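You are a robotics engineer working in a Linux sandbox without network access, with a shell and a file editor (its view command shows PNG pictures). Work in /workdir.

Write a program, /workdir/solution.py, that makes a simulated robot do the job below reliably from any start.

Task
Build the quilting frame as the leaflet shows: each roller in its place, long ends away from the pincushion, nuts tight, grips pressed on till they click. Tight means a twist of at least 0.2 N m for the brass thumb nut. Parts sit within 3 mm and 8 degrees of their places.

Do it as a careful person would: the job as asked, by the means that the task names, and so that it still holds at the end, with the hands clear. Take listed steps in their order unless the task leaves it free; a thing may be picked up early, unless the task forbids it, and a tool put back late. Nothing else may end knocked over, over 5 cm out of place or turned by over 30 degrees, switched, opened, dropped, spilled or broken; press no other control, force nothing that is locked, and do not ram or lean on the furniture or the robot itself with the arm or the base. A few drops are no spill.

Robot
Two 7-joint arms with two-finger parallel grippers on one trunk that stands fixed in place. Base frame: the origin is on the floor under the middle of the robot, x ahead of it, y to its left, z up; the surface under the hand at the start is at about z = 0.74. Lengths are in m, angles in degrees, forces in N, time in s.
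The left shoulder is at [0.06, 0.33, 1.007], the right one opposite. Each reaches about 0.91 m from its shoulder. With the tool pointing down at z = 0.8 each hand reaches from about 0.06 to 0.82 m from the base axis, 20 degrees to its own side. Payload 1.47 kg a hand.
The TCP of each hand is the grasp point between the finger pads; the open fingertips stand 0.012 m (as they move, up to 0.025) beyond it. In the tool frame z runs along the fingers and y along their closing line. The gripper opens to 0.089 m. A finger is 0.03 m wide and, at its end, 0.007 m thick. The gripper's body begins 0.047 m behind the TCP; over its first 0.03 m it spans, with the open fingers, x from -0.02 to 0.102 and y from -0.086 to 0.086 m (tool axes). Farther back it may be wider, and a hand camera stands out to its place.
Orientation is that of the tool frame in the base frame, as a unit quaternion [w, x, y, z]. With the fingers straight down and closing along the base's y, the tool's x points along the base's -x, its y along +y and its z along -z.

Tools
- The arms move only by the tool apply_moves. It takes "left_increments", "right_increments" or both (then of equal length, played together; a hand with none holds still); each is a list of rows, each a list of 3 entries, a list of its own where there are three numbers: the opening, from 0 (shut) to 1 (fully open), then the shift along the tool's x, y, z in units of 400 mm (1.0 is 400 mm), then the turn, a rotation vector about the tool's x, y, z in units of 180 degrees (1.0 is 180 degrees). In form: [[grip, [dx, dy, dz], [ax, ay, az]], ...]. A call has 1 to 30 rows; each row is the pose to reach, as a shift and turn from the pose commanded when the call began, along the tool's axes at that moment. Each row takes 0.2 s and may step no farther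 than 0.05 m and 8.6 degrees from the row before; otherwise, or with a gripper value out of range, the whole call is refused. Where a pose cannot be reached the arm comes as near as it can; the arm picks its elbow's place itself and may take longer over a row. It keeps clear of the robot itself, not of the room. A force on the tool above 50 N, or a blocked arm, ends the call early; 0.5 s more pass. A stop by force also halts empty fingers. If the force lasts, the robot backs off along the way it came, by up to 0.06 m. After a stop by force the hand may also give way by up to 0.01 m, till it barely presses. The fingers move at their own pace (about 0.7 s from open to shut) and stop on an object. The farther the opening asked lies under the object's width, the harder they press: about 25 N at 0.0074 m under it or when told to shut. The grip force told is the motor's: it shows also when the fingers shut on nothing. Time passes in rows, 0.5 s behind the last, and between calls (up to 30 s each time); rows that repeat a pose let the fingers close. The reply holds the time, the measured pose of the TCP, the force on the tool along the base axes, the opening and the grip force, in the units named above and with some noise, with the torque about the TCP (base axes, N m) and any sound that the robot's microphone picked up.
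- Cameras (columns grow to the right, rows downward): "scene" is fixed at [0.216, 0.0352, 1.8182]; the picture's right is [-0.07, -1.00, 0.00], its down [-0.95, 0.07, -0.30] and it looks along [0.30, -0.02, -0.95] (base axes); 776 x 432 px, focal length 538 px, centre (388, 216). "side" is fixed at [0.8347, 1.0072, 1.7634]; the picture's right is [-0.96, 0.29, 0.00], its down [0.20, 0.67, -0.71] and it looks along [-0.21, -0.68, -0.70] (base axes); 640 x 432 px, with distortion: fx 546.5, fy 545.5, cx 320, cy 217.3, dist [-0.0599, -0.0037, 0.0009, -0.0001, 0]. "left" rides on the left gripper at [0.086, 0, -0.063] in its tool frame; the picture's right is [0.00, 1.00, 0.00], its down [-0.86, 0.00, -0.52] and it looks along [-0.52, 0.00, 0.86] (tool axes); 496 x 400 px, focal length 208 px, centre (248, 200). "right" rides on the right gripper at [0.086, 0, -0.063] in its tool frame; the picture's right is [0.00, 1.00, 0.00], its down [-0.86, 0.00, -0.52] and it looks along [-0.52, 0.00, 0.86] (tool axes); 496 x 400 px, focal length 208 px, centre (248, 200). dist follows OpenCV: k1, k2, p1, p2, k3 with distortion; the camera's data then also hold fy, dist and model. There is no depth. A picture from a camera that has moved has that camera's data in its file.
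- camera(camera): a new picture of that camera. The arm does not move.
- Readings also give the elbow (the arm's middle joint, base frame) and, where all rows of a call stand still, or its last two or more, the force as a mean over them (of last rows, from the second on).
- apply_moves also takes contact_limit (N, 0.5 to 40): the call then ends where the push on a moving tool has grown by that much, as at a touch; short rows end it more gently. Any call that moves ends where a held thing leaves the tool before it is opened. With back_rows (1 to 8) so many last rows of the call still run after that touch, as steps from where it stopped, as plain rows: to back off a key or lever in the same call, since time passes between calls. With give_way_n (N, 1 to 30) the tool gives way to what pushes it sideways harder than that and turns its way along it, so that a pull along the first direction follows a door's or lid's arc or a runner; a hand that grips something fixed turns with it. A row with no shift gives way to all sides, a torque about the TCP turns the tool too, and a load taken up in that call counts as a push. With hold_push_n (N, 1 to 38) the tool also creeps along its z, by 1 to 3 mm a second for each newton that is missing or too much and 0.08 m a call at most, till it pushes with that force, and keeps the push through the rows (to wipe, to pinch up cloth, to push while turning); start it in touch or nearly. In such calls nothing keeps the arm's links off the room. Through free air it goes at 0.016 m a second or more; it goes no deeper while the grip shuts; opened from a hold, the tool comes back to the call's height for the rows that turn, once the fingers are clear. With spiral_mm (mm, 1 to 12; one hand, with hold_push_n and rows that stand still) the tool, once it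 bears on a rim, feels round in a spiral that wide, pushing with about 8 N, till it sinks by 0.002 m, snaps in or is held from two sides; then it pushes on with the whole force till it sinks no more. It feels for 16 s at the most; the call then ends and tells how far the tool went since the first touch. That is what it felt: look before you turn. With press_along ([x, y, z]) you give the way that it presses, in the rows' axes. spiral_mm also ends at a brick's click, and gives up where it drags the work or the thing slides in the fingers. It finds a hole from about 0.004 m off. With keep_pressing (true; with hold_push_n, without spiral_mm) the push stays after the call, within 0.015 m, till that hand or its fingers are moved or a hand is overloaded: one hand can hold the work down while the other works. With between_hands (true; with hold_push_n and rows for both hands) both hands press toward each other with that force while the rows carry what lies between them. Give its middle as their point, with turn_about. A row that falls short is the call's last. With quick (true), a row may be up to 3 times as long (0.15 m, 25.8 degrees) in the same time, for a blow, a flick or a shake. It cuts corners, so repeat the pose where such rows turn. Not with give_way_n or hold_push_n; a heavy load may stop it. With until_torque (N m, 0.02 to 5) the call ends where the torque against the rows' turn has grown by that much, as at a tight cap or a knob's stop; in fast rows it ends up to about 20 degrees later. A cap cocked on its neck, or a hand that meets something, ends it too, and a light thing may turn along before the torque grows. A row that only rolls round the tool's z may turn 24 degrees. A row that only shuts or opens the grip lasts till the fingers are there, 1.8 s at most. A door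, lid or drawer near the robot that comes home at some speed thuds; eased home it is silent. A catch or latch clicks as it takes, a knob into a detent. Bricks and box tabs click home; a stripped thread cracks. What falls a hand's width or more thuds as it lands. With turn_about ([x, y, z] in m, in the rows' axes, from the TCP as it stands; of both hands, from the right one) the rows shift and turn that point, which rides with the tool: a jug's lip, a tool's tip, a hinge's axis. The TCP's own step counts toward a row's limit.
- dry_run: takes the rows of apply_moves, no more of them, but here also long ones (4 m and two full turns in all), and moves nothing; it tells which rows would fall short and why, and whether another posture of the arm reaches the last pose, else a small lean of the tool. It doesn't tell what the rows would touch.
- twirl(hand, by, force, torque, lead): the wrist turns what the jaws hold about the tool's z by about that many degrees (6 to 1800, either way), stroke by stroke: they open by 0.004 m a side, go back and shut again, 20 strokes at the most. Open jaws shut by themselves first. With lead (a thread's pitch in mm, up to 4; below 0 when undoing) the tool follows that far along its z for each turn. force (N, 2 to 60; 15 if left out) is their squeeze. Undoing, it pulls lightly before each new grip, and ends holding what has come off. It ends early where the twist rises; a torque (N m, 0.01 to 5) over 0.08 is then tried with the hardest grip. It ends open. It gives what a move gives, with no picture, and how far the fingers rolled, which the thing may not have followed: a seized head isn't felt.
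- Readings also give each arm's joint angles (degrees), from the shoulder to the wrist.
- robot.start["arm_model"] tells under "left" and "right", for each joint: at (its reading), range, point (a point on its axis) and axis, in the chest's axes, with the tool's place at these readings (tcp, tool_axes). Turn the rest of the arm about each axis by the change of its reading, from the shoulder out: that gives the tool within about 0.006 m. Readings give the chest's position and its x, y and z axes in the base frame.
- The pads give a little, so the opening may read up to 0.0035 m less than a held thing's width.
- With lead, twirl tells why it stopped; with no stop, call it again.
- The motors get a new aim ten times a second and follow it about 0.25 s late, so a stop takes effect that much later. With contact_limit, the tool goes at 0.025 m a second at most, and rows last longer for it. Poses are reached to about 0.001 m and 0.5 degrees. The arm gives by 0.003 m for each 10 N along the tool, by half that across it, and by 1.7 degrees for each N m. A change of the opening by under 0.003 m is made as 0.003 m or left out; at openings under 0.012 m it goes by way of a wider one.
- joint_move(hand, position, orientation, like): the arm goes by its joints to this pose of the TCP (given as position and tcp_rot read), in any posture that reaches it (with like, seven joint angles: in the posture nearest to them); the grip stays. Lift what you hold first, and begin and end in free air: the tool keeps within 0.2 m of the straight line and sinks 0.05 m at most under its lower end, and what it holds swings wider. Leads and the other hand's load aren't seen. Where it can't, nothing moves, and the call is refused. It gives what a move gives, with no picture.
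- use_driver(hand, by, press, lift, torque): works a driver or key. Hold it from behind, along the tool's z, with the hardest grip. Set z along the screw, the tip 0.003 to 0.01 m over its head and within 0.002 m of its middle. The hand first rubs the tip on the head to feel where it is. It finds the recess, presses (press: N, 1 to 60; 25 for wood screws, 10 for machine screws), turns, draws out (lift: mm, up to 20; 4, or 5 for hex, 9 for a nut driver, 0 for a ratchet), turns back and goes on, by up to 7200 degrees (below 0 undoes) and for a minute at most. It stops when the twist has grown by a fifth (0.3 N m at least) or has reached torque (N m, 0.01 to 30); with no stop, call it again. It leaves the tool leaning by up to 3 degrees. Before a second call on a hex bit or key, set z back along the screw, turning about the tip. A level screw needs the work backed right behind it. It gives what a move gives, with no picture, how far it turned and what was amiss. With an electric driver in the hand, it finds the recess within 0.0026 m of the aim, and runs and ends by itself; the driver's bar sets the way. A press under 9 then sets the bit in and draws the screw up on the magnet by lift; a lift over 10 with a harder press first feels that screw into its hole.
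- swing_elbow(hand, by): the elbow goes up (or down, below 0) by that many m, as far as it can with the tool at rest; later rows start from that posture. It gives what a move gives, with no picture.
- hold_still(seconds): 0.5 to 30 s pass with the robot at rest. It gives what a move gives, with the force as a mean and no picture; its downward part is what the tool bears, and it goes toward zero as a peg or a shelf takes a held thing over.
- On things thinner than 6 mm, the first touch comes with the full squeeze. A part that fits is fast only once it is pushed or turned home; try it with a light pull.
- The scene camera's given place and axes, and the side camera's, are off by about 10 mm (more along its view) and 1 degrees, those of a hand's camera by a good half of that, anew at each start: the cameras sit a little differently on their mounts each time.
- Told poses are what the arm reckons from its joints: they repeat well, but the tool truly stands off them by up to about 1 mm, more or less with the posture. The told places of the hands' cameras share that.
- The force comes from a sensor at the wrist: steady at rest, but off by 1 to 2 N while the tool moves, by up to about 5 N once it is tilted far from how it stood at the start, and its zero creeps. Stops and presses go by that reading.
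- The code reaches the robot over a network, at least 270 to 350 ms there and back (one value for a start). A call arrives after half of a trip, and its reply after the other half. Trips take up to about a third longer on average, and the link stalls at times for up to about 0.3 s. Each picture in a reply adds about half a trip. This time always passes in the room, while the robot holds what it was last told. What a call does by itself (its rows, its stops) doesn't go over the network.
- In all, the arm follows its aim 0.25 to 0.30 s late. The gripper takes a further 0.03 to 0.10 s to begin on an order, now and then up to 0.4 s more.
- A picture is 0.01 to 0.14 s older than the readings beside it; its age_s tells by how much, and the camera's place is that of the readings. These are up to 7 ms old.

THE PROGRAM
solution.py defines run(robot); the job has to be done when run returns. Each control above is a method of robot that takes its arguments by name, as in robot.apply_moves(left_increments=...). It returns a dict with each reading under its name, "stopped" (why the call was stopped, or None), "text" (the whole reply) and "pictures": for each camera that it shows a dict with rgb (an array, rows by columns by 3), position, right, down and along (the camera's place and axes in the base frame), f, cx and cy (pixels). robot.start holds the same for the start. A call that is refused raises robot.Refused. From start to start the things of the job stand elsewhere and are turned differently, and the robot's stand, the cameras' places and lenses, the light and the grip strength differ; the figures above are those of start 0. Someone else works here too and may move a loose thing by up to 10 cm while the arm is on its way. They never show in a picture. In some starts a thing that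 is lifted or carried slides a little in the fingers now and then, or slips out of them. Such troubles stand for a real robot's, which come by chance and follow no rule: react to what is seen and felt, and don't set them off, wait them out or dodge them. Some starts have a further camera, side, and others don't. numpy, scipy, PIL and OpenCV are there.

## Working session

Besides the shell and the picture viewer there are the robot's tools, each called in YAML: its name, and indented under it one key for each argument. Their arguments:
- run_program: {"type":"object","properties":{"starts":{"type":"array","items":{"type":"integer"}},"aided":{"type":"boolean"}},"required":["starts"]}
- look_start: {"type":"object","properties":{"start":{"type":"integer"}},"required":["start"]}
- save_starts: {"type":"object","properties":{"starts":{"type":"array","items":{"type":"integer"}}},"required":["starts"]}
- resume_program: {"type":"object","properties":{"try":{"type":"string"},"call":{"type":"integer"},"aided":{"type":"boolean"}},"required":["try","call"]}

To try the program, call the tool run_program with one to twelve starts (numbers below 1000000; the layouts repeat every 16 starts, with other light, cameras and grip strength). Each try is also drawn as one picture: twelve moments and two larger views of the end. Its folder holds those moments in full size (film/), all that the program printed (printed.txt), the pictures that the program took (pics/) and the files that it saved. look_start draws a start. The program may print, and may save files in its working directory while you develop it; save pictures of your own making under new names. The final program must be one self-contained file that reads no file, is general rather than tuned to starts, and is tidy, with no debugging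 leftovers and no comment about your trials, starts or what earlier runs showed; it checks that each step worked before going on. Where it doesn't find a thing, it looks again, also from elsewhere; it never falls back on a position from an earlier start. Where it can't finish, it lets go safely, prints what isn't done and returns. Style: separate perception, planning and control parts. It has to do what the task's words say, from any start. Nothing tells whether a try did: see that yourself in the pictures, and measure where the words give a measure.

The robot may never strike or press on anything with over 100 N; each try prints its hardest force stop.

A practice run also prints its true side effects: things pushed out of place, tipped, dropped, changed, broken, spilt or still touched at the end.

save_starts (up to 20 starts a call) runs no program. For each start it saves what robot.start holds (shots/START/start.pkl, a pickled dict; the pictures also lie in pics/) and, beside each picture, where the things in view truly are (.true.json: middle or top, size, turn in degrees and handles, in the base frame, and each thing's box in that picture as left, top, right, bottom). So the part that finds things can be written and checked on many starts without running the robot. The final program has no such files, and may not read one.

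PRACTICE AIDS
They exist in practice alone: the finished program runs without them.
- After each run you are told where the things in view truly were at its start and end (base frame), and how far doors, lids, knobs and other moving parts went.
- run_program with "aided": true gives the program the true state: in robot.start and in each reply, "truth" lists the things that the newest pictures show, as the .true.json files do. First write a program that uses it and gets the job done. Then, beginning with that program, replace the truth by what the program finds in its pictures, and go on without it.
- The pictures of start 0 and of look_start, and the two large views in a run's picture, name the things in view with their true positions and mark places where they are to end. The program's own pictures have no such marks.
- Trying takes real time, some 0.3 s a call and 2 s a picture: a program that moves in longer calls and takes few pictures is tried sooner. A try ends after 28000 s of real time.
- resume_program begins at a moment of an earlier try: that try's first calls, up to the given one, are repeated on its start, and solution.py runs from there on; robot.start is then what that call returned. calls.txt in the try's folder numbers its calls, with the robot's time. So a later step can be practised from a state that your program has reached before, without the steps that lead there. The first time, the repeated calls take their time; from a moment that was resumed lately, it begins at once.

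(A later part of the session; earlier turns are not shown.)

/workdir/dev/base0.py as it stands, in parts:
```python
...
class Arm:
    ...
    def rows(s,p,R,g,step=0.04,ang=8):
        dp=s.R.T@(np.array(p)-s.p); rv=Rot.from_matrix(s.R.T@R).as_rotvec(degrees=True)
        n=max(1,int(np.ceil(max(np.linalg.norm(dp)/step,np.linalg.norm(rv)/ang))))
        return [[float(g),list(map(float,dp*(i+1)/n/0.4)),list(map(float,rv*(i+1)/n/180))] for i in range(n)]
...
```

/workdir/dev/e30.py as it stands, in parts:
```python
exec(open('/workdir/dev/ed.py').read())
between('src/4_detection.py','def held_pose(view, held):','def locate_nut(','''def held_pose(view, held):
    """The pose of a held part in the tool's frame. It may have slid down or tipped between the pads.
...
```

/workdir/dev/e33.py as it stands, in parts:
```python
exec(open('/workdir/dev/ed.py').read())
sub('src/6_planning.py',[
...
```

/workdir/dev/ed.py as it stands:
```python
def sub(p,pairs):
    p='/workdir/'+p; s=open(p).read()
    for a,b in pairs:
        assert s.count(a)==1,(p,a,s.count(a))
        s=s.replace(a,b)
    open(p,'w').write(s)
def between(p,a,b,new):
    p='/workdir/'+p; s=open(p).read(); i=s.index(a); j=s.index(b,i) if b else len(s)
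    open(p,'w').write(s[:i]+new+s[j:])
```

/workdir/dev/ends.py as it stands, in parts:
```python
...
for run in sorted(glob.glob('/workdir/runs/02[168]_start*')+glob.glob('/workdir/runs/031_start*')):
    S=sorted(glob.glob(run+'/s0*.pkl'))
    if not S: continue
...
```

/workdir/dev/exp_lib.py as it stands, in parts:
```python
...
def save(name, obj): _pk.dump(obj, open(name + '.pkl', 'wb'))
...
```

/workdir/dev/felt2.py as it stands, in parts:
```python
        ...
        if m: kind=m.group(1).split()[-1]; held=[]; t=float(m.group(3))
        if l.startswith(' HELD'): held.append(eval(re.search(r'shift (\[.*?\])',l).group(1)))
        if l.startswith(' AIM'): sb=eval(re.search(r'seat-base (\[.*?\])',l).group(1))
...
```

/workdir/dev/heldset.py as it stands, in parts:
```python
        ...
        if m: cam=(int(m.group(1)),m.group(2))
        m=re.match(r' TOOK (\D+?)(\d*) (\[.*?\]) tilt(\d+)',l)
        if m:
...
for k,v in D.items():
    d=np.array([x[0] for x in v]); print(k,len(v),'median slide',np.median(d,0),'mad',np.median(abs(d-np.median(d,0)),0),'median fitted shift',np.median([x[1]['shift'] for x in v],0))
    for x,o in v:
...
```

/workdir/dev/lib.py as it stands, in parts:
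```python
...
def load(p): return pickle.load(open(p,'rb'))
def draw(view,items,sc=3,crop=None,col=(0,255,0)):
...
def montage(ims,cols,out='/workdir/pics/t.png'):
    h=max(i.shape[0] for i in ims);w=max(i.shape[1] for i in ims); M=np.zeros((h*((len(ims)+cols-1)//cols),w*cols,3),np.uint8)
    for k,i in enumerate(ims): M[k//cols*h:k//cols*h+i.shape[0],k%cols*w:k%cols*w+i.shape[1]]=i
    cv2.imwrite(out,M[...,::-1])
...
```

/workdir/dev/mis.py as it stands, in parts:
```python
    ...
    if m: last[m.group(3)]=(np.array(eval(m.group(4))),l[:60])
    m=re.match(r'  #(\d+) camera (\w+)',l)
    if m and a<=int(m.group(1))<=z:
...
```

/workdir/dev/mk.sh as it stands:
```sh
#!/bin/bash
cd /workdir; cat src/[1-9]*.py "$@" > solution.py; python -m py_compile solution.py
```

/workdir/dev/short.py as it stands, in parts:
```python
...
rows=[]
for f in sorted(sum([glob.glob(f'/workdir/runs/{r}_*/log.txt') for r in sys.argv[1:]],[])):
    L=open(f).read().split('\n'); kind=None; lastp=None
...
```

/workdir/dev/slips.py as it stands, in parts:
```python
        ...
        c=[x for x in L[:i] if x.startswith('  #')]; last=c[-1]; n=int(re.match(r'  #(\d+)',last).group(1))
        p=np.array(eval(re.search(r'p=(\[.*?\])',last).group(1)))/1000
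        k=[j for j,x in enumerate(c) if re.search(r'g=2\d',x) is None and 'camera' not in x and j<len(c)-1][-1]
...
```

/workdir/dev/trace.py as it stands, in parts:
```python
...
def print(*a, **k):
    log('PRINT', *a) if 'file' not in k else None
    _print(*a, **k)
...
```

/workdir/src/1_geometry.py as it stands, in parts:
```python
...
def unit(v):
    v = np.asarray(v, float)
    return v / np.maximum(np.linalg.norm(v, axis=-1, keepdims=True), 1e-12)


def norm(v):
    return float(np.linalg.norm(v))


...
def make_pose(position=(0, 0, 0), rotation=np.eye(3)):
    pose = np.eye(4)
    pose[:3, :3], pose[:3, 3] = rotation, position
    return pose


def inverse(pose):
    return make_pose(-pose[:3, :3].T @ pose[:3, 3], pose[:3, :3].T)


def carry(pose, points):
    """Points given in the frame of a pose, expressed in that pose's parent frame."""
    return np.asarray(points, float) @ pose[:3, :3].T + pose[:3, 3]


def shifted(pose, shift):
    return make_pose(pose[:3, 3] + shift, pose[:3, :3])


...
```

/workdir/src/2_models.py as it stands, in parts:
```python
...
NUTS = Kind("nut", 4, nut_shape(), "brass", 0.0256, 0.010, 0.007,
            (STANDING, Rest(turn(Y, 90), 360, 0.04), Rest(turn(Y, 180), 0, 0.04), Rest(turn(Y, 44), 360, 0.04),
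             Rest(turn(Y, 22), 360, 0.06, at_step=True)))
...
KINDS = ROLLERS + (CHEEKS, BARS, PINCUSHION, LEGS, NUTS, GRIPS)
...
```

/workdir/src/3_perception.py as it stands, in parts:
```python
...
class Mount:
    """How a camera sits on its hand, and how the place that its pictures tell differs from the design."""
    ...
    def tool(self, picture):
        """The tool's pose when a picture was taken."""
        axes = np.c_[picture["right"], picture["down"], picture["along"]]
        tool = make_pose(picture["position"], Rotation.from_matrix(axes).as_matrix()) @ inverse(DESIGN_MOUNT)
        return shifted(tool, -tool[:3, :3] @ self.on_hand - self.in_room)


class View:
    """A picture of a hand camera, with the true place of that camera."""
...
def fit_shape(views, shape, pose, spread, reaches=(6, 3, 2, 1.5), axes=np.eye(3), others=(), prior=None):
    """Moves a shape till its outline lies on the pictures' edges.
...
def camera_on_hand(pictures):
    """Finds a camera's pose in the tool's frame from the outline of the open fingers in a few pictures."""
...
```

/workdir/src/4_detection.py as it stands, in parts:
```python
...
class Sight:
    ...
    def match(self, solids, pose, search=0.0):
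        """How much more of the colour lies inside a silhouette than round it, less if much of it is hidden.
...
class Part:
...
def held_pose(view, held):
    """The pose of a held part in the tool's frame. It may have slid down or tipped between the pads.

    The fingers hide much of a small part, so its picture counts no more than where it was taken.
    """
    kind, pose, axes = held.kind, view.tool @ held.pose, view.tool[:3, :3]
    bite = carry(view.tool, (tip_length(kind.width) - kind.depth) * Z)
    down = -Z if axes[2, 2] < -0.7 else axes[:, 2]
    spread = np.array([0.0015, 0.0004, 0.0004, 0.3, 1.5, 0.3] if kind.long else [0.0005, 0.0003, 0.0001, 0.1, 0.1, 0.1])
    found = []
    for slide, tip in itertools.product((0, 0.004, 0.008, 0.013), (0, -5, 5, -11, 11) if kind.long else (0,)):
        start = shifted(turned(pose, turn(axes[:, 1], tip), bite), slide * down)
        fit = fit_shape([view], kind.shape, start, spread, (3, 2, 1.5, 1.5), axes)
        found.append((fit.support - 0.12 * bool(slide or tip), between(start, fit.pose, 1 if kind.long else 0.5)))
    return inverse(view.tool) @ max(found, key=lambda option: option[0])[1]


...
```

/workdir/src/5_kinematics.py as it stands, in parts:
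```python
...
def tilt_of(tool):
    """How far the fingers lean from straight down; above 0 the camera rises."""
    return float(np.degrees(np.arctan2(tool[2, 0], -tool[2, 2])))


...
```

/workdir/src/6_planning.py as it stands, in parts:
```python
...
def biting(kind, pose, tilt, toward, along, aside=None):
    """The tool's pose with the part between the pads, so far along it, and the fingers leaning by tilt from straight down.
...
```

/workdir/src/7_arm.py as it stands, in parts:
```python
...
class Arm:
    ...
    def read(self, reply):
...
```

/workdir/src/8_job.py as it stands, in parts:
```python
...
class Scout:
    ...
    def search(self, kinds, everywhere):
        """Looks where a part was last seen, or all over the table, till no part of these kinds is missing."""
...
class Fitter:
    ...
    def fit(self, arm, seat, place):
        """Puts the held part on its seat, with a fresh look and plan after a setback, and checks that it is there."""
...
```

```bash
cd /workdir; cp dev/heldset.pkl dev/heldset_old.pkl; (time python dev/heldset.py 020 021 026 027 028 031 035 037) 2>&1 | tail -60 | cut -c1-170
cat > dev/h249.py <<'E'
exec(open('/workdir/dev/lib.py').read())
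import json
from PIL import Image
def lp(run,n):
    d=json.load(open(f'{run}/pics/{n}.json')); d['rgb']=np.array(Image.open(f'{run}/pics/{n}.png').convert('RGB')); return d
run='/workdir/runs/036_start249'
mount=Mount(camera_on_hand([lp(run,n) for n in ('000_right','006_right','019_right','022_right')]))
V249=View(lp(run,'379_right'),mount,0.0259)
H249=inverse(biting(NUTS,np.eye(4),10,0,0))
if __name__=='__main__':
    view=V249; kind=NUTS; held=Part(NUTS,H249)
    pose, axes = view.tool @ held.pose, view.tool[:3, :3]
    spread=np.array([0.0005, 0.0003, 0.0001, 0.1, 0.1, 0.1]); ims=[]
    for slide in (0,0.004,0.008,0.013):
        start=shifted(pose,-slide*Z); fit=fit_shape([view],kind.shape,start,spread,(3,2,1.5,1.5),axes)
        print(slide,fit.support,fit.count,(fit.pose[:3,3]-start[:3,3])@axes*1000); ims.append(draw(view,[(kind.shape,fit.pose)],5,220))
    print((held_pose(view,held)[:3,3]-held.pose[:3,3])*1000)
    montage(ims,4)
E
python dev/h249.py
```

```text
Traceback (most recent call last):
  File "/workdir/dev/heldset.py", line 15, in <module>
    P=load(f'{run}/p{cam[0]:04d}_{cam[1]}.pkl'); v=View(P,mounts[cam[1]],P['opening'])
                                                   ~~~~^^^^^^^^^^^^^^^^^^^^^^^^^^^^^^^
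  File "<string>", line 498, in __init__
AttributeError: 'numpy.ndarray' object has no attribute 'tool'

real	0m0.554s
user	0m0.586s
sys	0m0.052s
0 0.5907347777553285 100 [-0.155 -0.019 -0.008]
0.004 0.73 100 [-2.322  0.004 -0.1  ]
0.008 0.345987792624787 107 [ 1.061 -0.022  0.032]
0.013 0.35052724118703693 117 [-0.987  0.009 -0.029]
[-1.856 -0.003  3.889]
```

View /workdir/pics/t.png

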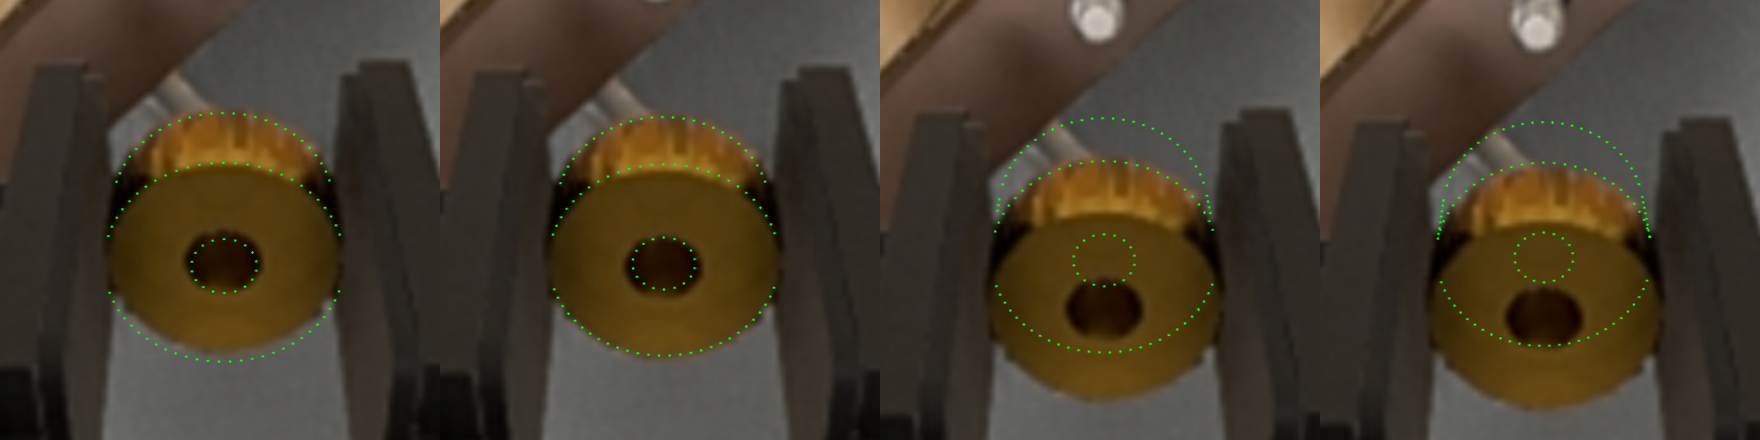

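```bash
cd /workdir; cat > dev/heldset2.py <<'E'
exec(open('/workdir/dev/lib.py').read())
import re,os
out=[]
for f in sorted(sum([glob.glob(f'/workdir/runs/{r}_*/log.txt') for r in sys.argv[1:]],[])):
    run=os.path.dirname(f); st=sorted(glob.glob(run+'/s0*.pkl'))
    if not st or int(run.split('start')[-1])>=700000: continue
    mounts={k:Mount(*m) if isinstance(m,tuple) else Mount(m) for k,m in load(st[0])['mounts'].items()}; lines=open(f).read().split('\n'); cam=None; cur=None
    for i,l in enumerate(lines):
        m=re.match(r'  #(\d+) camera (\w+)',l)
        if m: cam=(int(m.group(1)),m.group(2))
        if l.startswith('CHOOSE'): cur=None
        m=re.match(r' TOOK (\D+?)(\d*) (\[.*?\]) tilt(\d+)',l)
        if m:
            name=m.group(1); kind=[k for k in KINDS if k.name==name][0]; cur=None
            if m.group(2) or kind.long or int(m.group(4))>8: continue
            P=load(f'{run}/p{cam[0]:04d}_{cam[1]}.pkl'); v=View(P,mounts[cam[1]],P['opening'])
            k=next(k for k in range(1,9) if re.search(r'apply \w 2  p=.* g=[1-9]\d',lines[i-k]) and not re.search(r' g=[1-9]\d',lines[i-k-1]))
            pos=np.array(eval(re.search(r'p=(\[.*?\])',lines[i-k-1]).group(1)))/1000
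            mine=np.array(eval(m.group(3)))/1000
            c=[t for t in P['truth'] or [] if name.split()[-1] in t['name'] and norm(np.array(t['centre'])-mine)<0.02]
            cur=dict(kind=KINDS.index(kind),name=name,pick=make_pose(pos,v.tool[:3,:3]),mine=mine,truth0=c[0] if c else None,k=0)
        if l.startswith(' HELD') and cur:
            P=load(f'{run}/p{cam[0]:04d}_{cam[1]}.pkl'); v=View(P,mounts[cam[1]],P['opening'])
            c=[t for t in P['truth'] or [] if cur['name'].split()[-1] in t['name'] and norm(np.array(t['centre'])-v.tool[:3,3])<0.05]
            c.sort(key=lambda t:norm(np.array(t['centre'])-carry(v.tool,(0,0,0.02))))
            mm=mounts[cam[1]]
            if cur['k']==0: out.append(dict(cur,run=run,n=cam[0],side=cam[1],mount=(mm.pose,mm.on_hand,mm.in_room),tool=v.tool,truth=c[0] if c else None,shift=np.array(eval(re.search(r'shift (\[.*?\])',l).group(1)))))
            cur['k']+=1
pickle.dump(out,open('/workdir/dev/heldset2.pkl','wb'))
import collections
D=collections.defaultdict(list)
for o in out:
    b=carry(inverse(o['tool']),o['truth']['centre']) if o['truth'] else None
    a=carry(inverse(o['pick']),o['truth0']['centre'] if o['truth0'] else o['mine'])
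    D[o['name']].append((None if b is None else (b-a)*1000,o))
for k,v in D.items():
    d=np.array([x[0] for x in v if x[0] is not None]); med=np.median(d,0) if len(d) else np.zeros(3)
    print(k,len(v),len(d),'median slide',med,'mad',np.median(abs(d-med),0) if len(d) else '')
    for x,o in v:
        if (x is not None and norm((x-med)[[0,2]])>2.2) or norm(o['shift'])>2: print('    ',o['run'][-12:],o['n'],None if x is None else x.round(1),'fit',o['shift'],'tilt',o['truth'] and o['truth']['tilt'],'tool t',round(tilt_of(o['pick'])),round(tilt_of(o['tool'])))
E
(time python dev/heldset2.py 020 021 026 027 028 031 035 037) 2>&1 | tail -70 | cut -c1-170
```

```text
leg 274 274 median slide [0.087 0.073 0.027] mad [0.39  0.454 0.327]
     /020_start38 31 [-2.4  1.1  0.3] fit [-0.9  0.1  0. ] tilt 0 tool t 10 10
     /021_start56 30 [-3.2 -0.3 -1.6] fit [-0.3 -0.  -0. ] tilt 1 tool t 0 1
     /021_start56 51 [-4.4 -0.3 -1.6] fit [-0.2 -0.1 -0. ] tilt 0 tool t 0 0
     /021_start56 149 [-4.2 -0.7 -2.1] fit [ 0.1 -0.   0. ] tilt 0 tool t 0 0
     /021_start56 170 [-3.9 -0.5 -2. ] fit [ 0.3 -0.2  0. ] tilt 0 tool t 0 0
     /021_start56 251 [-3.4  0.8 -1.1] fit [-0.1  0.1  0. ] tilt 0 tool t 0 0
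     /021_start61 110 [-3.6  0.5  2.7] fit [-0.2 -0.   0. ] tilt 0 tool t -24 -19
     028_start132 52 [ 0.5  0.2 -0.4] fit [-2.7 -0.   3.4] tilt 1 tool t 30 30
     028_start205 52 [-0.6  0.5 -0.2] fit [-2.5  0.1  3.4] tilt 0 tool t 30 30
     028_start206 75 [-2.5  0.8  0.5] fit [-0.2  0.   0. ] tilt 0 tool t -24 -19
     035_start228 52 [-1.6  0.2  1.5] fit [0.1 0.  0. ] tilt 0 tool t -24 -19
nut 304 228 median slide [-0.03  -0.073 -0.217] mad [0.488 0.501 0.558]
     /020_start38 354 [-2.3 -0.6  0.7] fit [-0.8 -0.1  0.3] tilt 1 tool t -14 -14
     /020_start38 374 [-0.9  0.1 -0.6] fit [-2.2  0.2  0.2] tilt 1 tool t 0 0
     /020_start40 362 [-0.6 -1.2  1.9] fit [-1.9  0.   3.5] tilt 2 tool t -14 -14
     /020_start40 383 [ 2.2 -0.5 -0.6] fit [-1.5  0.1  0.3] tilt 0 tool t 0 0
     /020_start42 315 [-0.4  0.   0.4] fit [-3.  -0.   2.1] tilt 4 tool t 10 10
     /020_start42 336 None fit [-2.1 -0.2  0.1] tilt None tool t 0 0
     /021_start56 470 [-3.2  0.5 -2. ] fit [-0.2 -0.1  0. ] tilt 2 tool t 10 10
     /021_start56 492 [-3.4 -0.4 -2.5] fit [0.1 0.  0. ] tilt 1 tool t 0 0
     /021_start56 512 [-4.1 -1.1 -2. ] fit [-0.3 -0.1 -0. ] tilt 1 tool t 0 0
     /021_start56 529 [-4.3 -0.1 -2.5] fit [-0.2 -0.2  0. ] tilt 1 tool t 0 0
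     /021_start61 343 [-0.3 -0.1  1.5] fit [-1.2 -0.   3.9] tilt 3 tool t 10 10
     026_start104 340 [-0.3 -0.4  0.2] fit [-2.1 -0.1  3.9] tilt 1 tool t 10 10
     026_start177 327 None fit [-2.  -0.1  3.9] tilt None tool t 10 10
     028_start132 398 None fit [-2.  -0.1  3.9] tilt None tool t 10 10
     028_start132 415 None fit [-2.6 -0.   3.4] tilt None tool t 30 30
     028_start205 380 [-0.8 -0.5  0.8] fit [-1.4  0.1  3.9] tilt 3 tool t 10 10
     028_start208 315 [ 2.3 -0.3 -1.2] fit [-1.1 -0.1 -0. ] tilt 1 tool t 0 0
     028_start209 325 [0.2 1.2 0.5] fit [-1.9 -0.   3.9] tilt 0 tool t 10 10
grip 246 0 median slide [0. 0. 0.] mad 
     /020_start37 616 None fit [ 2.7  0.  -1.7] tilt None tool t -24 66
     /020_start37 652 None fit [ 1.3  0.3 -3.8] tilt None tool t -24 66
     /020_start38 663 None fit [ 1.9  0.1 -2.9] tilt None tool t -24 66
     /020_start38 742 None fit [ 1.1 -0.1 -1.9] tilt None tool t -24 66
     /020_start40 682 None fit [ 2.3 -0.  -2.3] tilt None tool t -24 66
     /020_start40 729 None fit [-4.3 -0.7  4.7] tilt None tool t -24 66
     028_start200 753 None fit [ 0.4 -0.1  3.9] tilt None tool t -14 -13
     028_start208 755 None fit [ 3.  -0.1 12.7] tilt None tool t -14 -13
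pincushion 58 58 median slide [-0.066  0.102  0.179] mad [0.491 0.576 0.366]
     /020_start38 786 [ 2.2 -0.7  0.4] fit [-1.2  0.  -0.5] tilt 0 tool t 0 0
     /021_start56 1035 [-3.4  1.6 -1.8] fit [-0.1 -0.   0. ] tilt 0 tool t 20 20
     031_start213 765 [ 3.1  1.1 -0.7] fit [-0.3  0.  -0. ] tilt 1 tool t -14 -14

real	0m11.417s
user	0m4.980s
sys	0m2.062s
```

```bash
cd /workdir; sed -e "s/if m.group(2) or kind.long or int(m.group(4))>8: continue/if m.group(2) or int(m.group(4))>8: continue/" -e "s/if cur\['k'\]==0: out.append/out.append/" -e "s/heldset2.pkl/heldset3.pkl/" -e "s/<0.05\]/<0.07]/" dev/heldset2.py | sed '/^import collections/,$d' > dev/heldset3.py; cat >> dev/heldset3.py <<'E'
import collections
D=collections.defaultdict(list)
for o in out:
    if o['truth'] and o['truth0']:
        b=carry(inverse(o['tool']),o['truth']['centre']); a=carry(inverse(o['pick']),o['truth0']['centre'])
        D[o['name'].split()[-1]].append(((b-a)*1000,o))
for k,v in D.items():
    d=np.array([x[0] for x in v]); print(k,len(v),'z pct',np.percentile(d[:,2],[1,10,50,90,99,100]))
    for x,o in v:
        if x[2]>2.2 or (KINDS[o['kind']].long and norm(o['shift'])>3): print('    ',o['run'][-12:],o['n'],'k',o['k'],x.round(1),'fit',o['shift'],'tilt',o['truth0']['tilt'],o['truth']['tilt'],'tool t',round(tilt_of(o['pick'])),round(tilt_of(o['tool'])))
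E
python dev/heldset3.py 018 020 021 026 027 028 031 035 037 2>&1 | tail -60 | cut -c1-170
```

```text
leg 309 z pct [-1.708 -0.728  0.025  0.74   1.336  3.697]
     /018_start24 77 k 0 [ 1.5 -0.3  3.7] fit [-1.6 -0.1  5.3] tilt 0 1 tool t 0 0
     /021_start61 110 k 0 [-3.6  0.5  2.7] fit [-0.2 -0.   0. ] tilt 0 0 tool t -24 -19
cheek 146 z pct [-1.45  -0.517  0.271  1.122  4.677 26.899]
     /018_start20 154 k 0 [-4.4 -0.  26.9] fit [-2.1  0.7  7.3] tilt 0 4 tool t 10 10
     /021_start50 161 k 0 [-3.6  1.8  3.9] fit [-3.7 -0.   3.7] tilt 0 3 tool t 30 30
     /021_start59 162 k 0 [-0.3 -0.8  0.3] fit [0.7 0.1 3.9] tilt 0 7 tool t 0 -7
     026_start157 155 k 0 [ 0.4 -0.2  4.7] fit [0.  0.1 4.8] tilt 0 0 tool t 0 0
     028_start204 167 k 0 [ 0.2 -0.3  4.1] fit [-0.3  0.   4.4] tilt 0 0 tool t 0 0
     031_start212 118 k 0 [-2.   0.1  1.9] fit [-1.8 -0.   2.7] tilt 0 2 tool t 30 30
     035_start240 182 k 0 [ 0.7 -0.9  4.6] fit [-0.4  0.   5.1] tilt 0 0 tool t 0 0
roller 414 z pct [-1.404 -0.443  0.269  1.046  2.316  3.397]
     /018_start29 183 k 0 [1.9 1.  2.5] fit [-0.7  0.3  0. ] tilt 90 90 tool t 10 10
     /018_start29 186 k 1 [1.9 1.1 2.3] fit [0.1 0.1 0. ] tilt 90 91 tool t 10 9
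     /021_start51 184 k 1 [-1.2  0.   2.5] fit [-0.   0.   1.1] tilt 90 90 tool t 0 0
     035_start240 251 k 0 [-0.4 -0.3  3.4] fit [-0.3 -0.   2.9] tilt 90 90 tool t 0 0
     035_start240 254 k 1 [-0.4 -0.8  3.3] fit [-0.  -0.  -0.3] tilt 90 90 tool t 0 0
bar 171 z pct [-1.554 -0.397  0.143  0.944  2.127  2.626]
     /018_start17 270 k 0 [-0.9  3.5  0.2] fit [-0.5 -0.   4.5] tilt 7 7 tool t 0 -1
     /018_start19 247 k 0 [-1.1 -2.5 -0.2] fit [4.1 0.1 0.9] tilt 6 8 tool t 0 -2
     /020_start38 271 k 0 [ 0.5 -2.7  0.2] fit [ 4.1 -0.2  2.3] tilt 5 8 tool t -15 -16
     /020_start38 311 k 1 [ 0.5 -2.3  0.1] fit [ 9.8  0.1 -3.2] tilt 5 3 tool t -15 -14
     /021_start49 254 k 0 [-0.5  2.8  0.7] fit [-0.   0.4  7.2] tilt 7 10 tool t 0 -3
     /021_start51 247 k 0 [0.7 8.1 1.4] fit [0.4 0.2 4.1] tilt 6 6 tool t 0 -2
     026_start107 244 k 0 [ 0.2 -1.2  2.6] fit [ 0.5 -0.1  3.3] tilt 0 0 tool t 0 0
     026_start147 247 k 0 [0.5 7.  0.7] fit [-0.6 -0.1  7.5] tilt 6 11 tool t 0 -2
     026_start177 246 k 0 [ 0.7  2.8 -0.3] fit [-0.9  0.   4.2] tilt 7 10 tool t 0 -2
     028_start159 289 k 0 [0.7 1.8 0.4] fit [-0.9 -0.3  5.1] tilt 7 12 tool t 0 -3
     028_start207 280 k 0 [-0.   0.5  0.9] fit [-1.4  0.   4.2] tilt 6 9 tool t 0 -5
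     028_start209 266 k 0 [0.7 2.9 0. ] fit [-1.   0.4  4.5] tilt 7 9 tool t 0 -2
     035_start239 282 k 0 [0.9 5.  0.3] fit [-0.1  0.2  4.2] tilt 7 7 tool t 0 -5
nut 244 z pct [-2.008 -1.057 -0.178  0.9    1.828  1.967]
pincushion 153 z pct [-1.489 -0.605  0.307  1.277 15.097 15.245]
     /018_start24 795 k 0 [-5.8 -0.6 15.2] fit [-1.5 -0.7 11.4] tilt 0 5 tool t 20 20
     /018_start24 798 k 1 [-4.7 -0.3 15. ] fit [-3.4  0.2  4. ] tilt 0 8 tool t 20 25
     /018_start24 829 k 2 [-6.3 -0.3 15.2] fit [-0.7  0.5  0.1] tilt 0 26 tool t 20 45
     /018_start24 832 k 3 [-5.9  0.2 14.9] fit [ 0.9  0.1 -0.6] tilt 0 26 tool t 20 46
     /018_start24 863 k 4 [-5.9 -0.5 14.4] fit [-0.2 -0.1  0.6] tilt 0 32 tool t 20 46
     /018_start24 866 k 5 [-5.8 -0.7 14.6] fit [-0.  -0.6 -0.1] tilt 0 32 tool t 20 46
     /018_start24 896 k 6 [-13.2   1.3  14. ] fit [-5.7  0.9 -0.7] tilt 0 16 tool t 20 46
     /018_start24 977 k 4 [-1.   0.7  2.6] fit [-1.1 -0.1  0.5] tilt 0 1 tool t 0 -4
     /018_start24 1140 k 1 [ 1.1 -0.3  6.4] fit [0.3 0.  5.4] tilt 0 2 tool t 0 -2
```

```bash
cd /workdir; cat > dev/ht3.py <<'E'
exec(open('/workdir/dev/h249.py').read().split("if __name__")[0])
S=[o for o in load('/workdir/dev/heldset3.pkl') if o['k']==0 and not KINDS[o['kind']].long and '/020_' not in o['run'] and 'start56' not in o['run']]
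def sample(o):
    kind=KINDS[o['kind']]; P=load(f"{o['run']}/p{o['n']:04d}_{o['side']}.pkl"); v=View(P,Mount(*o['mount']),P['opening'])
    tool=o['pick'].copy(); x=unit(np.cross(tool[:3,1],Z)); R=np.c_[x,np.cross(Z,x),Z]
    hold=inverse(tool)@make_pose(o['mine']-R@kind.middle,R); hold[1,3]=0
    return kind,v,hold
def table(view,kind,hold,lift):
    axes=view.tool[:3,:3]; down=-Z if axes[2,2]<-0.7 else axes[:,2]; pose=shifted(view.tool@hold,-lift*down); rows=[]
    for slide in (0,0.004,0.008,0.013):
        start=shifted(pose,slide*down); fit=fit_shape([view],kind.shape,start,np.array([0.0005,0.0003,0.0001,0.1,0.1,0.1]),(3,2,1.5,1.5),axes)
        rows.append((slide,fit.support,*((fit.pose[:3,3]-start[:3,3])@axes*1000)))
    return np.array(rows)
out=[]
for o in S[int(sys.argv[1])::2]:
    kind,v,hold=sample(o)
    out.append((o['name'],o['run'][-12:],o['n'],round(tilt_of(o['tool'])),table(v,kind,hold,0),table(v,kind,hold,0.0045)))
if sys.argv[1]=='0': out.append(('nut','249',0,10,table(V249,NUTS,H249,0),table(V249,NUTS,H249,0.0045)))
pickle.dump(out,open(f'/tmp/ht3_{sys.argv[1]}.pkl','wb'))
E
(python dev/ht3.py 0 & python dev/ht3.py 1; wait); cat > dev/ht4.py <<'E'
import pickle,numpy as np,collections
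R=sum([pickle.load(open(f'/tmp/ht3_{k}.pkl','rb')) for k in (0,1)],[])
for H,K in ((0.12,0),(0.2,0),(0.12,0.04),(0.12,0.08),(0.12,0.12),(0.06,0.12),(0.06,0.16),(0.12,0.16),(0.06,0.24),(0.12,0.24)):
    res=collections.defaultdict(lambda:[0,0,0,0])
    for name,run,n,t,a,b in R:
        pick=lambda T:T[np.argmax(T[:,1]-H*(T[:,0]>0)-K*np.abs(T[:,2])),0]
        r=res[name]; r[0]+=1; r[1]+=pick(a)>0; r[2]+=pick(b)==0.004; r[3]+=pick(b)>0.004
    print(H,K,{k:[int(x) for x in v] for k,v in res.items()})
E
python dev/ht4.py
```

```text
0.12 0 {'leg': [280, 3, 237, 19], 'nut': [307, 18, 212, 70], 'grip': [237, 2, 206, 2], 'pincushion': [59, 1, 49, 1]}
0.2 0 {'leg': [280, 2, 226, 18], 'nut': [307, 6, 206, 65], 'grip': [237, 1, 186, 1], 'pincushion': [59, 1, 42, 1]}
0.12 0.04 {'leg': [280, 3, 246, 13], 'nut': [307, 6, 232, 56], 'grip': [237, 2, 206, 1], 'pincushion': [59, 1, 49, 1]}
0.12 0.08 {'leg': [280, 2, 253, 10], 'nut': [307, 3, 254, 37], 'grip': [237, 1, 203, 1], 'pincushion': [59, 1, 51, 1]}
0.12 0.12 {'leg': [280, 2, 253, 11], 'nut': [307, 2, 276, 21], 'grip': [237, 1, 203, 1], 'pincushion': [59, 1, 51, 1]}
0.06 0.12 {'leg': [280, 4, 260, 12], 'nut': [307, 3, 285, 21], 'grip': [237, 4, 217, 1], 'pincushion': [59, 2, 53, 1]}
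0.06 0.16 {'leg': [280, 4, 262, 10], 'nut': [307, 3, 293, 12], 'grip': [237, 7, 215, 2], 'pincushion': [59, 2, 53, 1]}
0.12 0.16 {'leg': [280, 2, 255, 10], 'nut': [307, 2, 286, 11], 'grip': [237, 1, 200, 1], 'pincushion': [59, 1, 53, 1]}
0.06 0.24 {'leg': [280, 5, 263, 8], 'nut': [307, 4, 295, 9], 'grip': [237, 14, 208, 9], 'pincushion': [59, 2, 53, 1]}
0.12 0.24 {'leg': [280, 1, 254, 8], 'nut': [307, 2, 292, 9], 'grip': [237, 8, 195, 4], 'pincushion': [59, 2, 52, 1]}
```

```bash
cd /workdir; cat >> dev/ht4.py <<'E'
np.set_printoptions(precision=2,suppress=True,linewidth=170)
H,K=0.12,0.16
for name,run,n,t,a,b in R:
    m=a[:,1]-H*(a[:,0]>0)-K*np.abs(a[:,2])
    if m[1:].max()>m[0]-0.04 or run=='249': print(name,run,n,t,'sup',a[:,1],'dx',a[:,2],'merit',m)
for nm in ('leg','nut','grip','pincushion'):
    d=np.array([a[0,1:3] for name,run,n,t,a,b in R if name==nm]); print(nm,'nominal support pct',np.percentile(d[:,0],[1,10,50]),'dx pct',np.percentile(d[:,1],[1,10,50,90,99]))
E
python dev/ht4.py | tail -22
```

```text
0.06 0.12 {'leg': [280, 4, 260, 12], 'nut': [307, 3, 285, 21], 'grip': [237, 4, 217, 1], 'pincushion': [59, 2, 53, 1]}
0.06 0.16 {'leg': [280, 4, 262, 10], 'nut': [307, 3, 293, 12], 'grip': [237, 7, 215, 2], 'pincushion': [59, 2, 53, 1]}
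0.12 0.16 {'leg': [280, 2, 255, 10], 'nut': [307, 2, 286, 11], 'grip': [237, 1, 200, 1], 'pincushion': [59, 1, 53, 1]}
0.06 0.24 {'leg': [280, 5, 263, 8], 'nut': [307, 4, 295, 9], 'grip': [237, 14, 208, 9], 'pincushion': [59, 2, 53, 1]}
0.12 0.24 {'leg': [280, 1, 254, 8], 'nut': [307, 2, 292, 9], 'grip': [237, 8, 195, 4], 'pincushion': [59, 2, 52, 1]}
leg /018_start24 77 0 sup [0.25 0.68 0.26 0.24] dx [-0.23  0.37 -0.06 -0.06] merit [0.22 0.5  0.13 0.11]
pincushion /018_start24 795 20 sup [0.28 0.3  0.37 0.53] dx [-0.85  0.14  0.32  0.43] merit [0.14 0.16 0.2  0.34]
leg /018_start29 31 20 sup [0.24 0.32 0.24 0.23] dx [-0.53 -0.57 -0.5  -0.42] merit [0.15 0.11 0.04 0.04]
nut /021_start52 365 10 sup [0.56 0.72 0.11 0.39] dx [ 0.64 -0.75  0.02 -0.33] merit [ 0.45  0.48 -0.02  0.22]
nut /021_start55 308 10 sup [0.6  0.88 0.14 0.35] dx [ 1.74 -0.58 -0.2   0.39] merit [ 0.33  0.67 -0.02  0.17]
nut 249 0 10 sup [0.59 0.73 0.35 0.35] dx [-0.15 -2.32  1.06 -0.99] merit [0.57 0.24 0.06 0.07]
grip /018_start24 682 66 sup [0.1  0.18 0.21 0.24] dx [-0.17  0.12 -0.15  0.46] merit [0.08 0.04 0.07 0.05]
pincushion /021_start55 788 20 sup [0.63 0.62 0.48 0.44] dx [ 1.03  0.33 -0.06 -1.28] merit [0.47 0.45 0.35 0.11]
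leg /021_start61 51 30 sup [0.66 0.85 0.52 0.35] dx [ 0.39 -0.81 -1.13 -0.3 ] merit [0.6  0.6  0.22 0.18]
nut /021_start61 343 10 sup [0.54 0.74 0.3  0.37] dx [ 0.63 -1.31  1.8  -0.55] merit [ 0.44  0.41 -0.11  0.16]
grip 028_start200 753 -13 sup [0.13 0.39 0.16 0.08] dx [-0.16 -0.58  0.18  0.02] merit [ 0.1   0.18  0.01 -0.04]
grip 028_start203 661 66 sup [0.31 0.3  0.2  0.27] dx [-1.07 -0.42  0.07 -0.06] merit [0.14 0.11 0.07 0.14]
grip 035_start239 731 0 sup [0.27 0.09 0.16 0.32] dx [-1.43  0.15  0.25  1.09] merit [ 0.04 -0.05  0.    0.02]
leg nominal support pct [0.38 0.59 0.73] dx pct [-1.31 -0.88 -0.3   0.28  0.76]
nut nominal support pct [0.5  0.57 0.68] dx pct [-1.5  -1.01 -0.37  0.28  0.79]
grip nominal support pct [0.16 0.3  0.48] dx pct [-1.5  -1.05 -0.35  0.26  0.99]
pincushion nominal support pct [0.37 0.52 0.58] dx pct [-1.52 -0.97 -0.4   0.39  0.93]
```

```bash
cd /workdir; python - <<'E'
exec(open('/workdir/dev/ed.py').read())
sub('src/4_detection.py',[("""    The fingers hide much of a small part, so its picture counts no more than where it was taken.
""","""    The fingers hide much of a small part, so its picture counts no more than where it was taken.
    Farther along the line of sight it looks nearly the same, but a real slide does not go aside.
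"""),
("""        found.append((fit.support - 0.12 * bool(slide or tip), between(start, fit.pose, 1 if kind.long else 0.5)))
""","""        aside = 0 if kind.long else abs((fit.pose - start)[:3, 3] @ axes[:, 0])
        found.append((fit.support - 0.12 * bool(slide or tip) - 160 * aside, between(start, fit.pose, 1 if kind.long else 0.5)))
""")])
E
python dev/h249.py | tail -1; ls runs/036_start241/film; python - <<'E'
from PIL import Image
import glob
ims=[]
for s in (241,242,243,244,245,246,247,248,250,251,252):
    f=sorted(glob.glob(f'/workdir/runs/036_start{s}/film/*'))[-1]; im=Image.open(f).convert('RGB'); print(f,im.size)
E
```

```text
[-0.077 -0.009 -0.004]
00_0s.png
01_61s.png
02_105s.png
03_168s.png
04_266s.png
05_419s.png
06_576s.png
07_796s.png
08_980s.png
09_1211s.png
10_1416s.png
11_1703s.png
/workdir/runs/036_start241/film/11_1703s.png (640, 400)
/workdir/runs/036_start242/film/11_1594s.png (640, 400)
/workdir/runs/036_start243/film/11_1841s.png (640, 400)
/workdir/runs/036_start244/film/11_2010s.png (640, 400)
/workdir/runs/036_start245/film/11_1558s.png (640, 400)
/workdir/runs/036_start246/film/11_1725s.png (640, 400)
/workdir/runs/036_start247/film/11_1782s.png (640, 400)
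/workdir/runs/036_start248/film/11_1753s.png (640, 400)
/workdir/runs/036_start250/film/11_1834s.png (640, 400)
/workdir/runs/036_start251/film/11_1702s.png (640, 400)
/workdir/runs/036_start252/film/11_1661s.png (640, 400)
```

```bash
cd /workdir; cat > dev/endpics.py <<'E'
import sys,glob
from PIL import Image,ImageDraw
ims=[]
for run in sorted(glob.glob(f'/workdir/runs/{sys.argv[1]}_start*')):
    f=sorted(glob.glob(run+'/pics/*.png'))
    im=Image.open(f[int(sys.argv[2])]).convert('RGB').rotate(180) if len(sys.argv)>2 else Image.open(sorted(glob.glob(run+'/film/*'))[-1]).convert('RGB').crop((150,80,400,290)).resize((500,420),Image.LANCZOS)
    ImageDraw.Draw(im).text((4,4),run[-3:],fill=(255,255,0)); ims.append(im)
w,h=ims[0].size; W=Image.new('RGB',(4*w,3*h))
for k,i in enumerate(ims): W.paste(i,(k%4*w,k//4*h))
W.save('/workdir/pics/t.png')
E
python dev/endpics.py 036
```

```text
(no output)
```

View /workdir/pics/t.png

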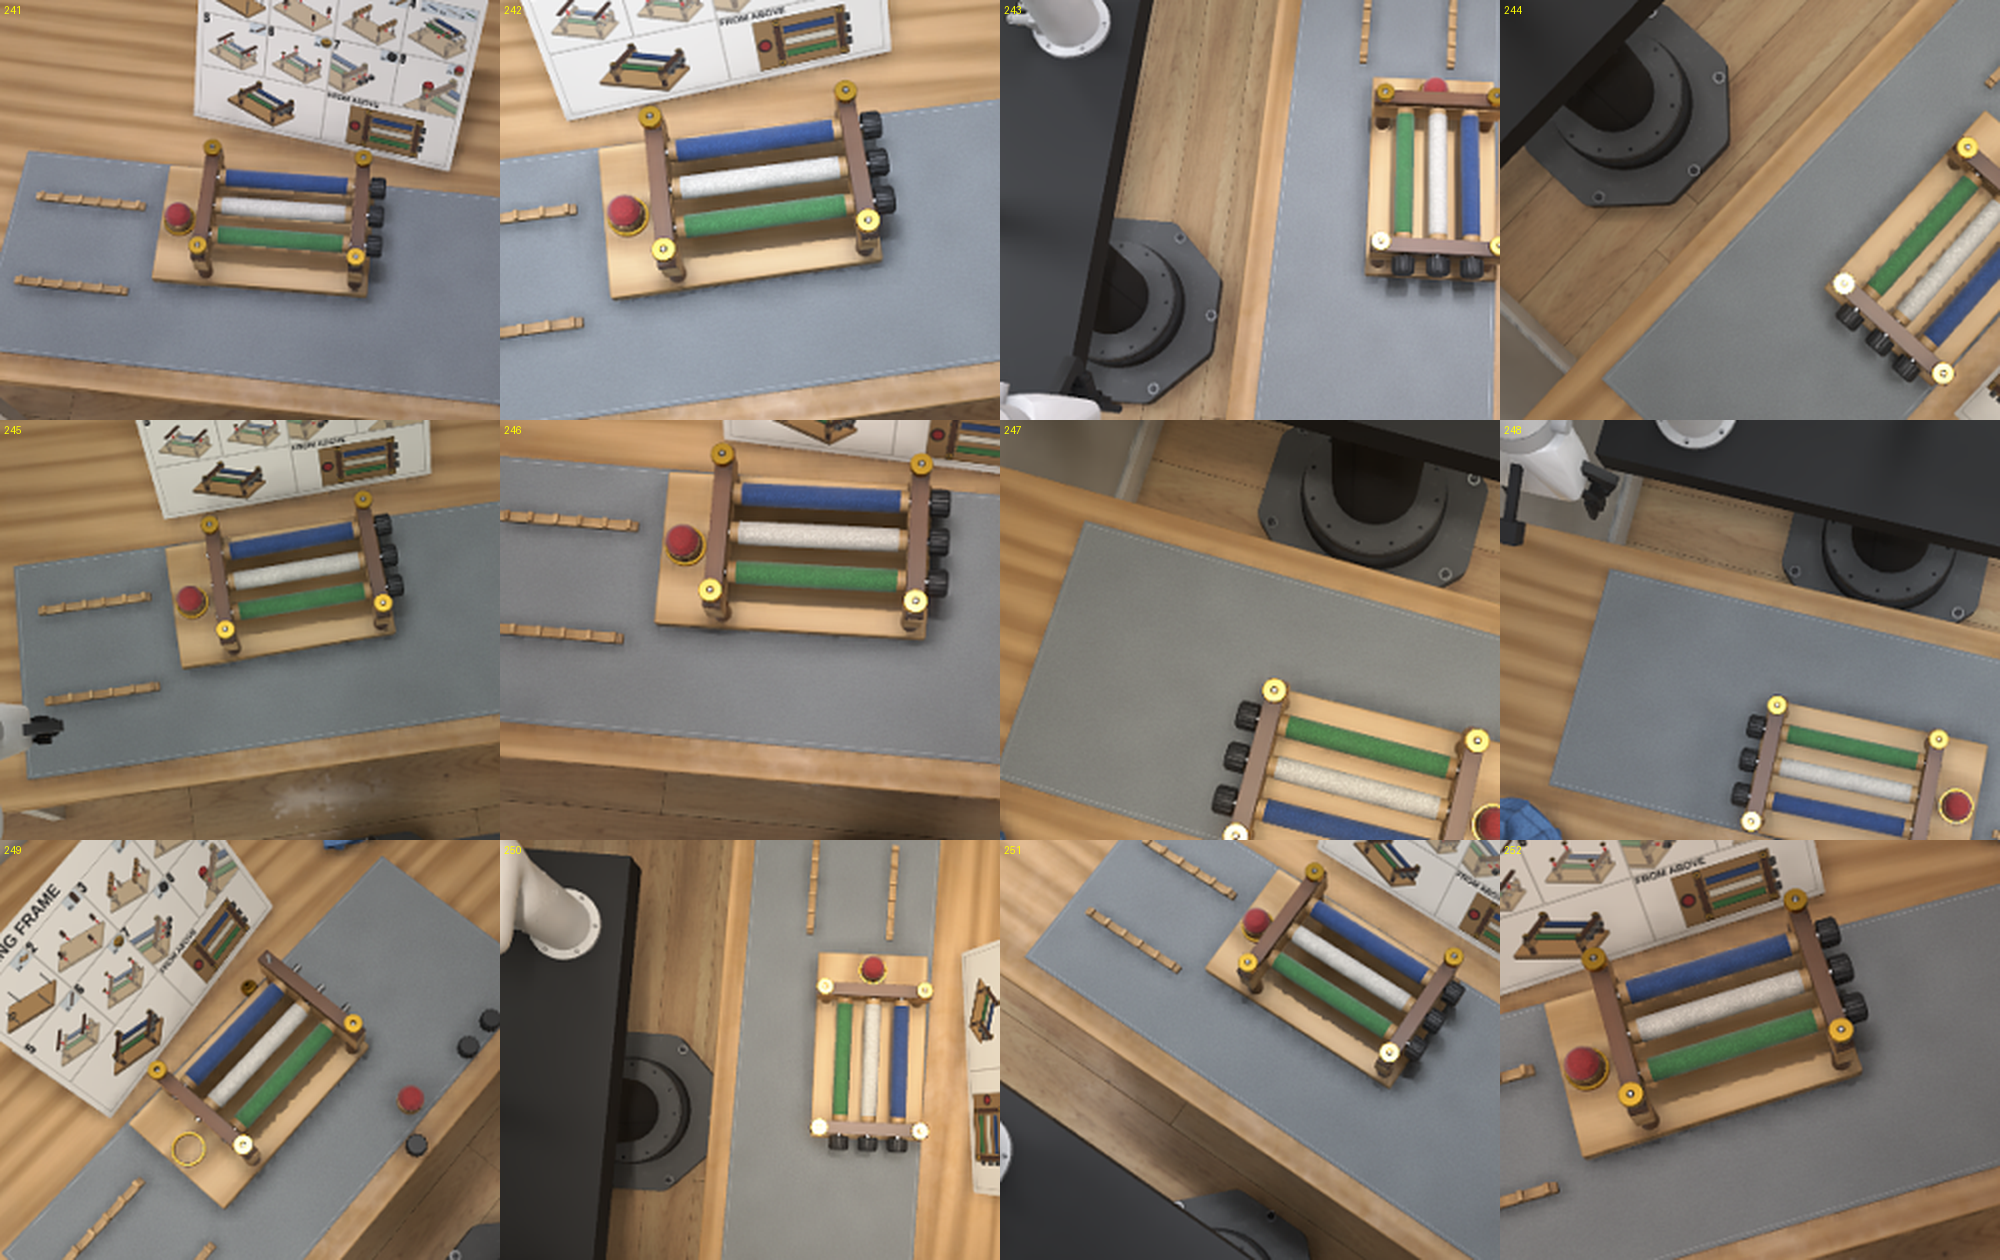

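```bash
cd /workdir; for f in runs/0{20,21,26,27,28,31,35}_start*/log.txt; do grep -H -E "^ HEIGHT (bar|cheek)" $f | awk '{ n=split($0,a,"tilt "); split(a[2],b," "); if (b[1]+0>=2) print }'; done | cut -c1-150; python - <<'E'
import pickle,glob,collections
# last truth of bars in each logged run
for run in sorted(glob.glob('/workdir/runs/03[15]_start*')+glob.glob('/workdir/runs/028_start*')+glob.glob('/workdir/runs/026_start*')):
    hi=None;last=None
    for f in sorted(glob.glob(run+'/p0*.pkl')+glob.glob(run+'/p1*.pkl'))[40::6]:
        t=pickle.load(open(f,'rb')).get('truth') or []
        b=[(x['centre'][2],x.get('tilt')) for x in t if 'top bar' in x['name'] and 0.84<x['centre'][2]<0.853]
        if b:
            last=b
            if max(b)[0]>0.8475: hi=(f[-16:],b)
    if hi: print(run[-12:],hi,'->',last)
E
```

```text
runs/020_start45/log.txt: HEIGHT bar 1.5 TRUTH-mine [0.8, 1.0, 3.0] tilt 2 yaw -88.0 
runs/020_start45/log.txt: HEIGHT bar 4.7 TRUTH-mine [1.4, -2.0, 0.0] tilt 180 yaw -88.0 
runs/021_start51/log.txt: HEIGHT bar 2.9 TRUTH-mine [0.3, 0.0, 4.0] tilt 2 yaw 90.0 
runs/021_start58/log.txt: HEIGHT bar -1.8 TRUTH-mine [-0.1, 0.7, 0.0] tilt 180 yaw -90.0 
runs/021_start61/log.txt: HEIGHT bar -0.5 TRUTH-mine [1.2, -0.7, 0.0] tilt 180 yaw -88.0 
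runs/026_start157/log.txt: HEIGHT bar -2.2 TRUTH-mine [-0.6, 0.1, 0.0] tilt 180 yaw -88.0 
runs/028_start205/log.txt: HEIGHT bar -2.5 TRUTH-mine [0.4, -1.4, 0.0] tilt 180 yaw -88.0 
runs/031_start213/log.txt: HEIGHT bar 2.7 TRUTH-mine [1.4, 0.4, 4.0] tilt 3 yaw -90.0 
runs/031_start221/log.txt: HEIGHT bar -1.7 TRUTH-mine [-0.1, -0.1, 0.0] tilt 180 yaw -88.0 
runs/035_start700008/log.txt: HEIGHT bar 3.8 TRUTH-mine [0.0, -0.1, 4.0] tilt 5 yaw 90.0 
runs/035_start700013/log.txt: HEIGHT bar 1.1 TRUTH-mine [0.9, -0.9, 0.0] tilt 180 yaw -88.0 
031_start213 ('/p0349_right.pkl', [(0.85, 3), (0.846, 0)]) -> [(0.846, 0), (0.846, 0)]
_start700008 ('/p0432_right.pkl', [(0.85, 6), (0.846, 0)]) -> [(0.846, 0), (0.846, 0)]
```

```bash
cd /workdir; dev/mk.sh; cp solution.py bak/solution_039.py; cp -r src bak/src_039; diff bak/solution_036.py solution.py
```

```text
1140a1141
>     Farther along the line of sight it looks nearly the same, but a real slide does not go aside.
1150c1151,1152
<         found.append((fit.support - 0.12 * bool(slide or tip), between(start, fit.pose, 1 if kind.long else 0.5)))
---
>         aside = 0 if kind.long else abs((fit.pose - start)[:3, 3] @ axes[:, 0])
>         found.append((fit.support - 0.12 * bool(slide or tip) - 160 * aside, between(start, fit.pose, 1 if kind.long else 0.5)))
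```

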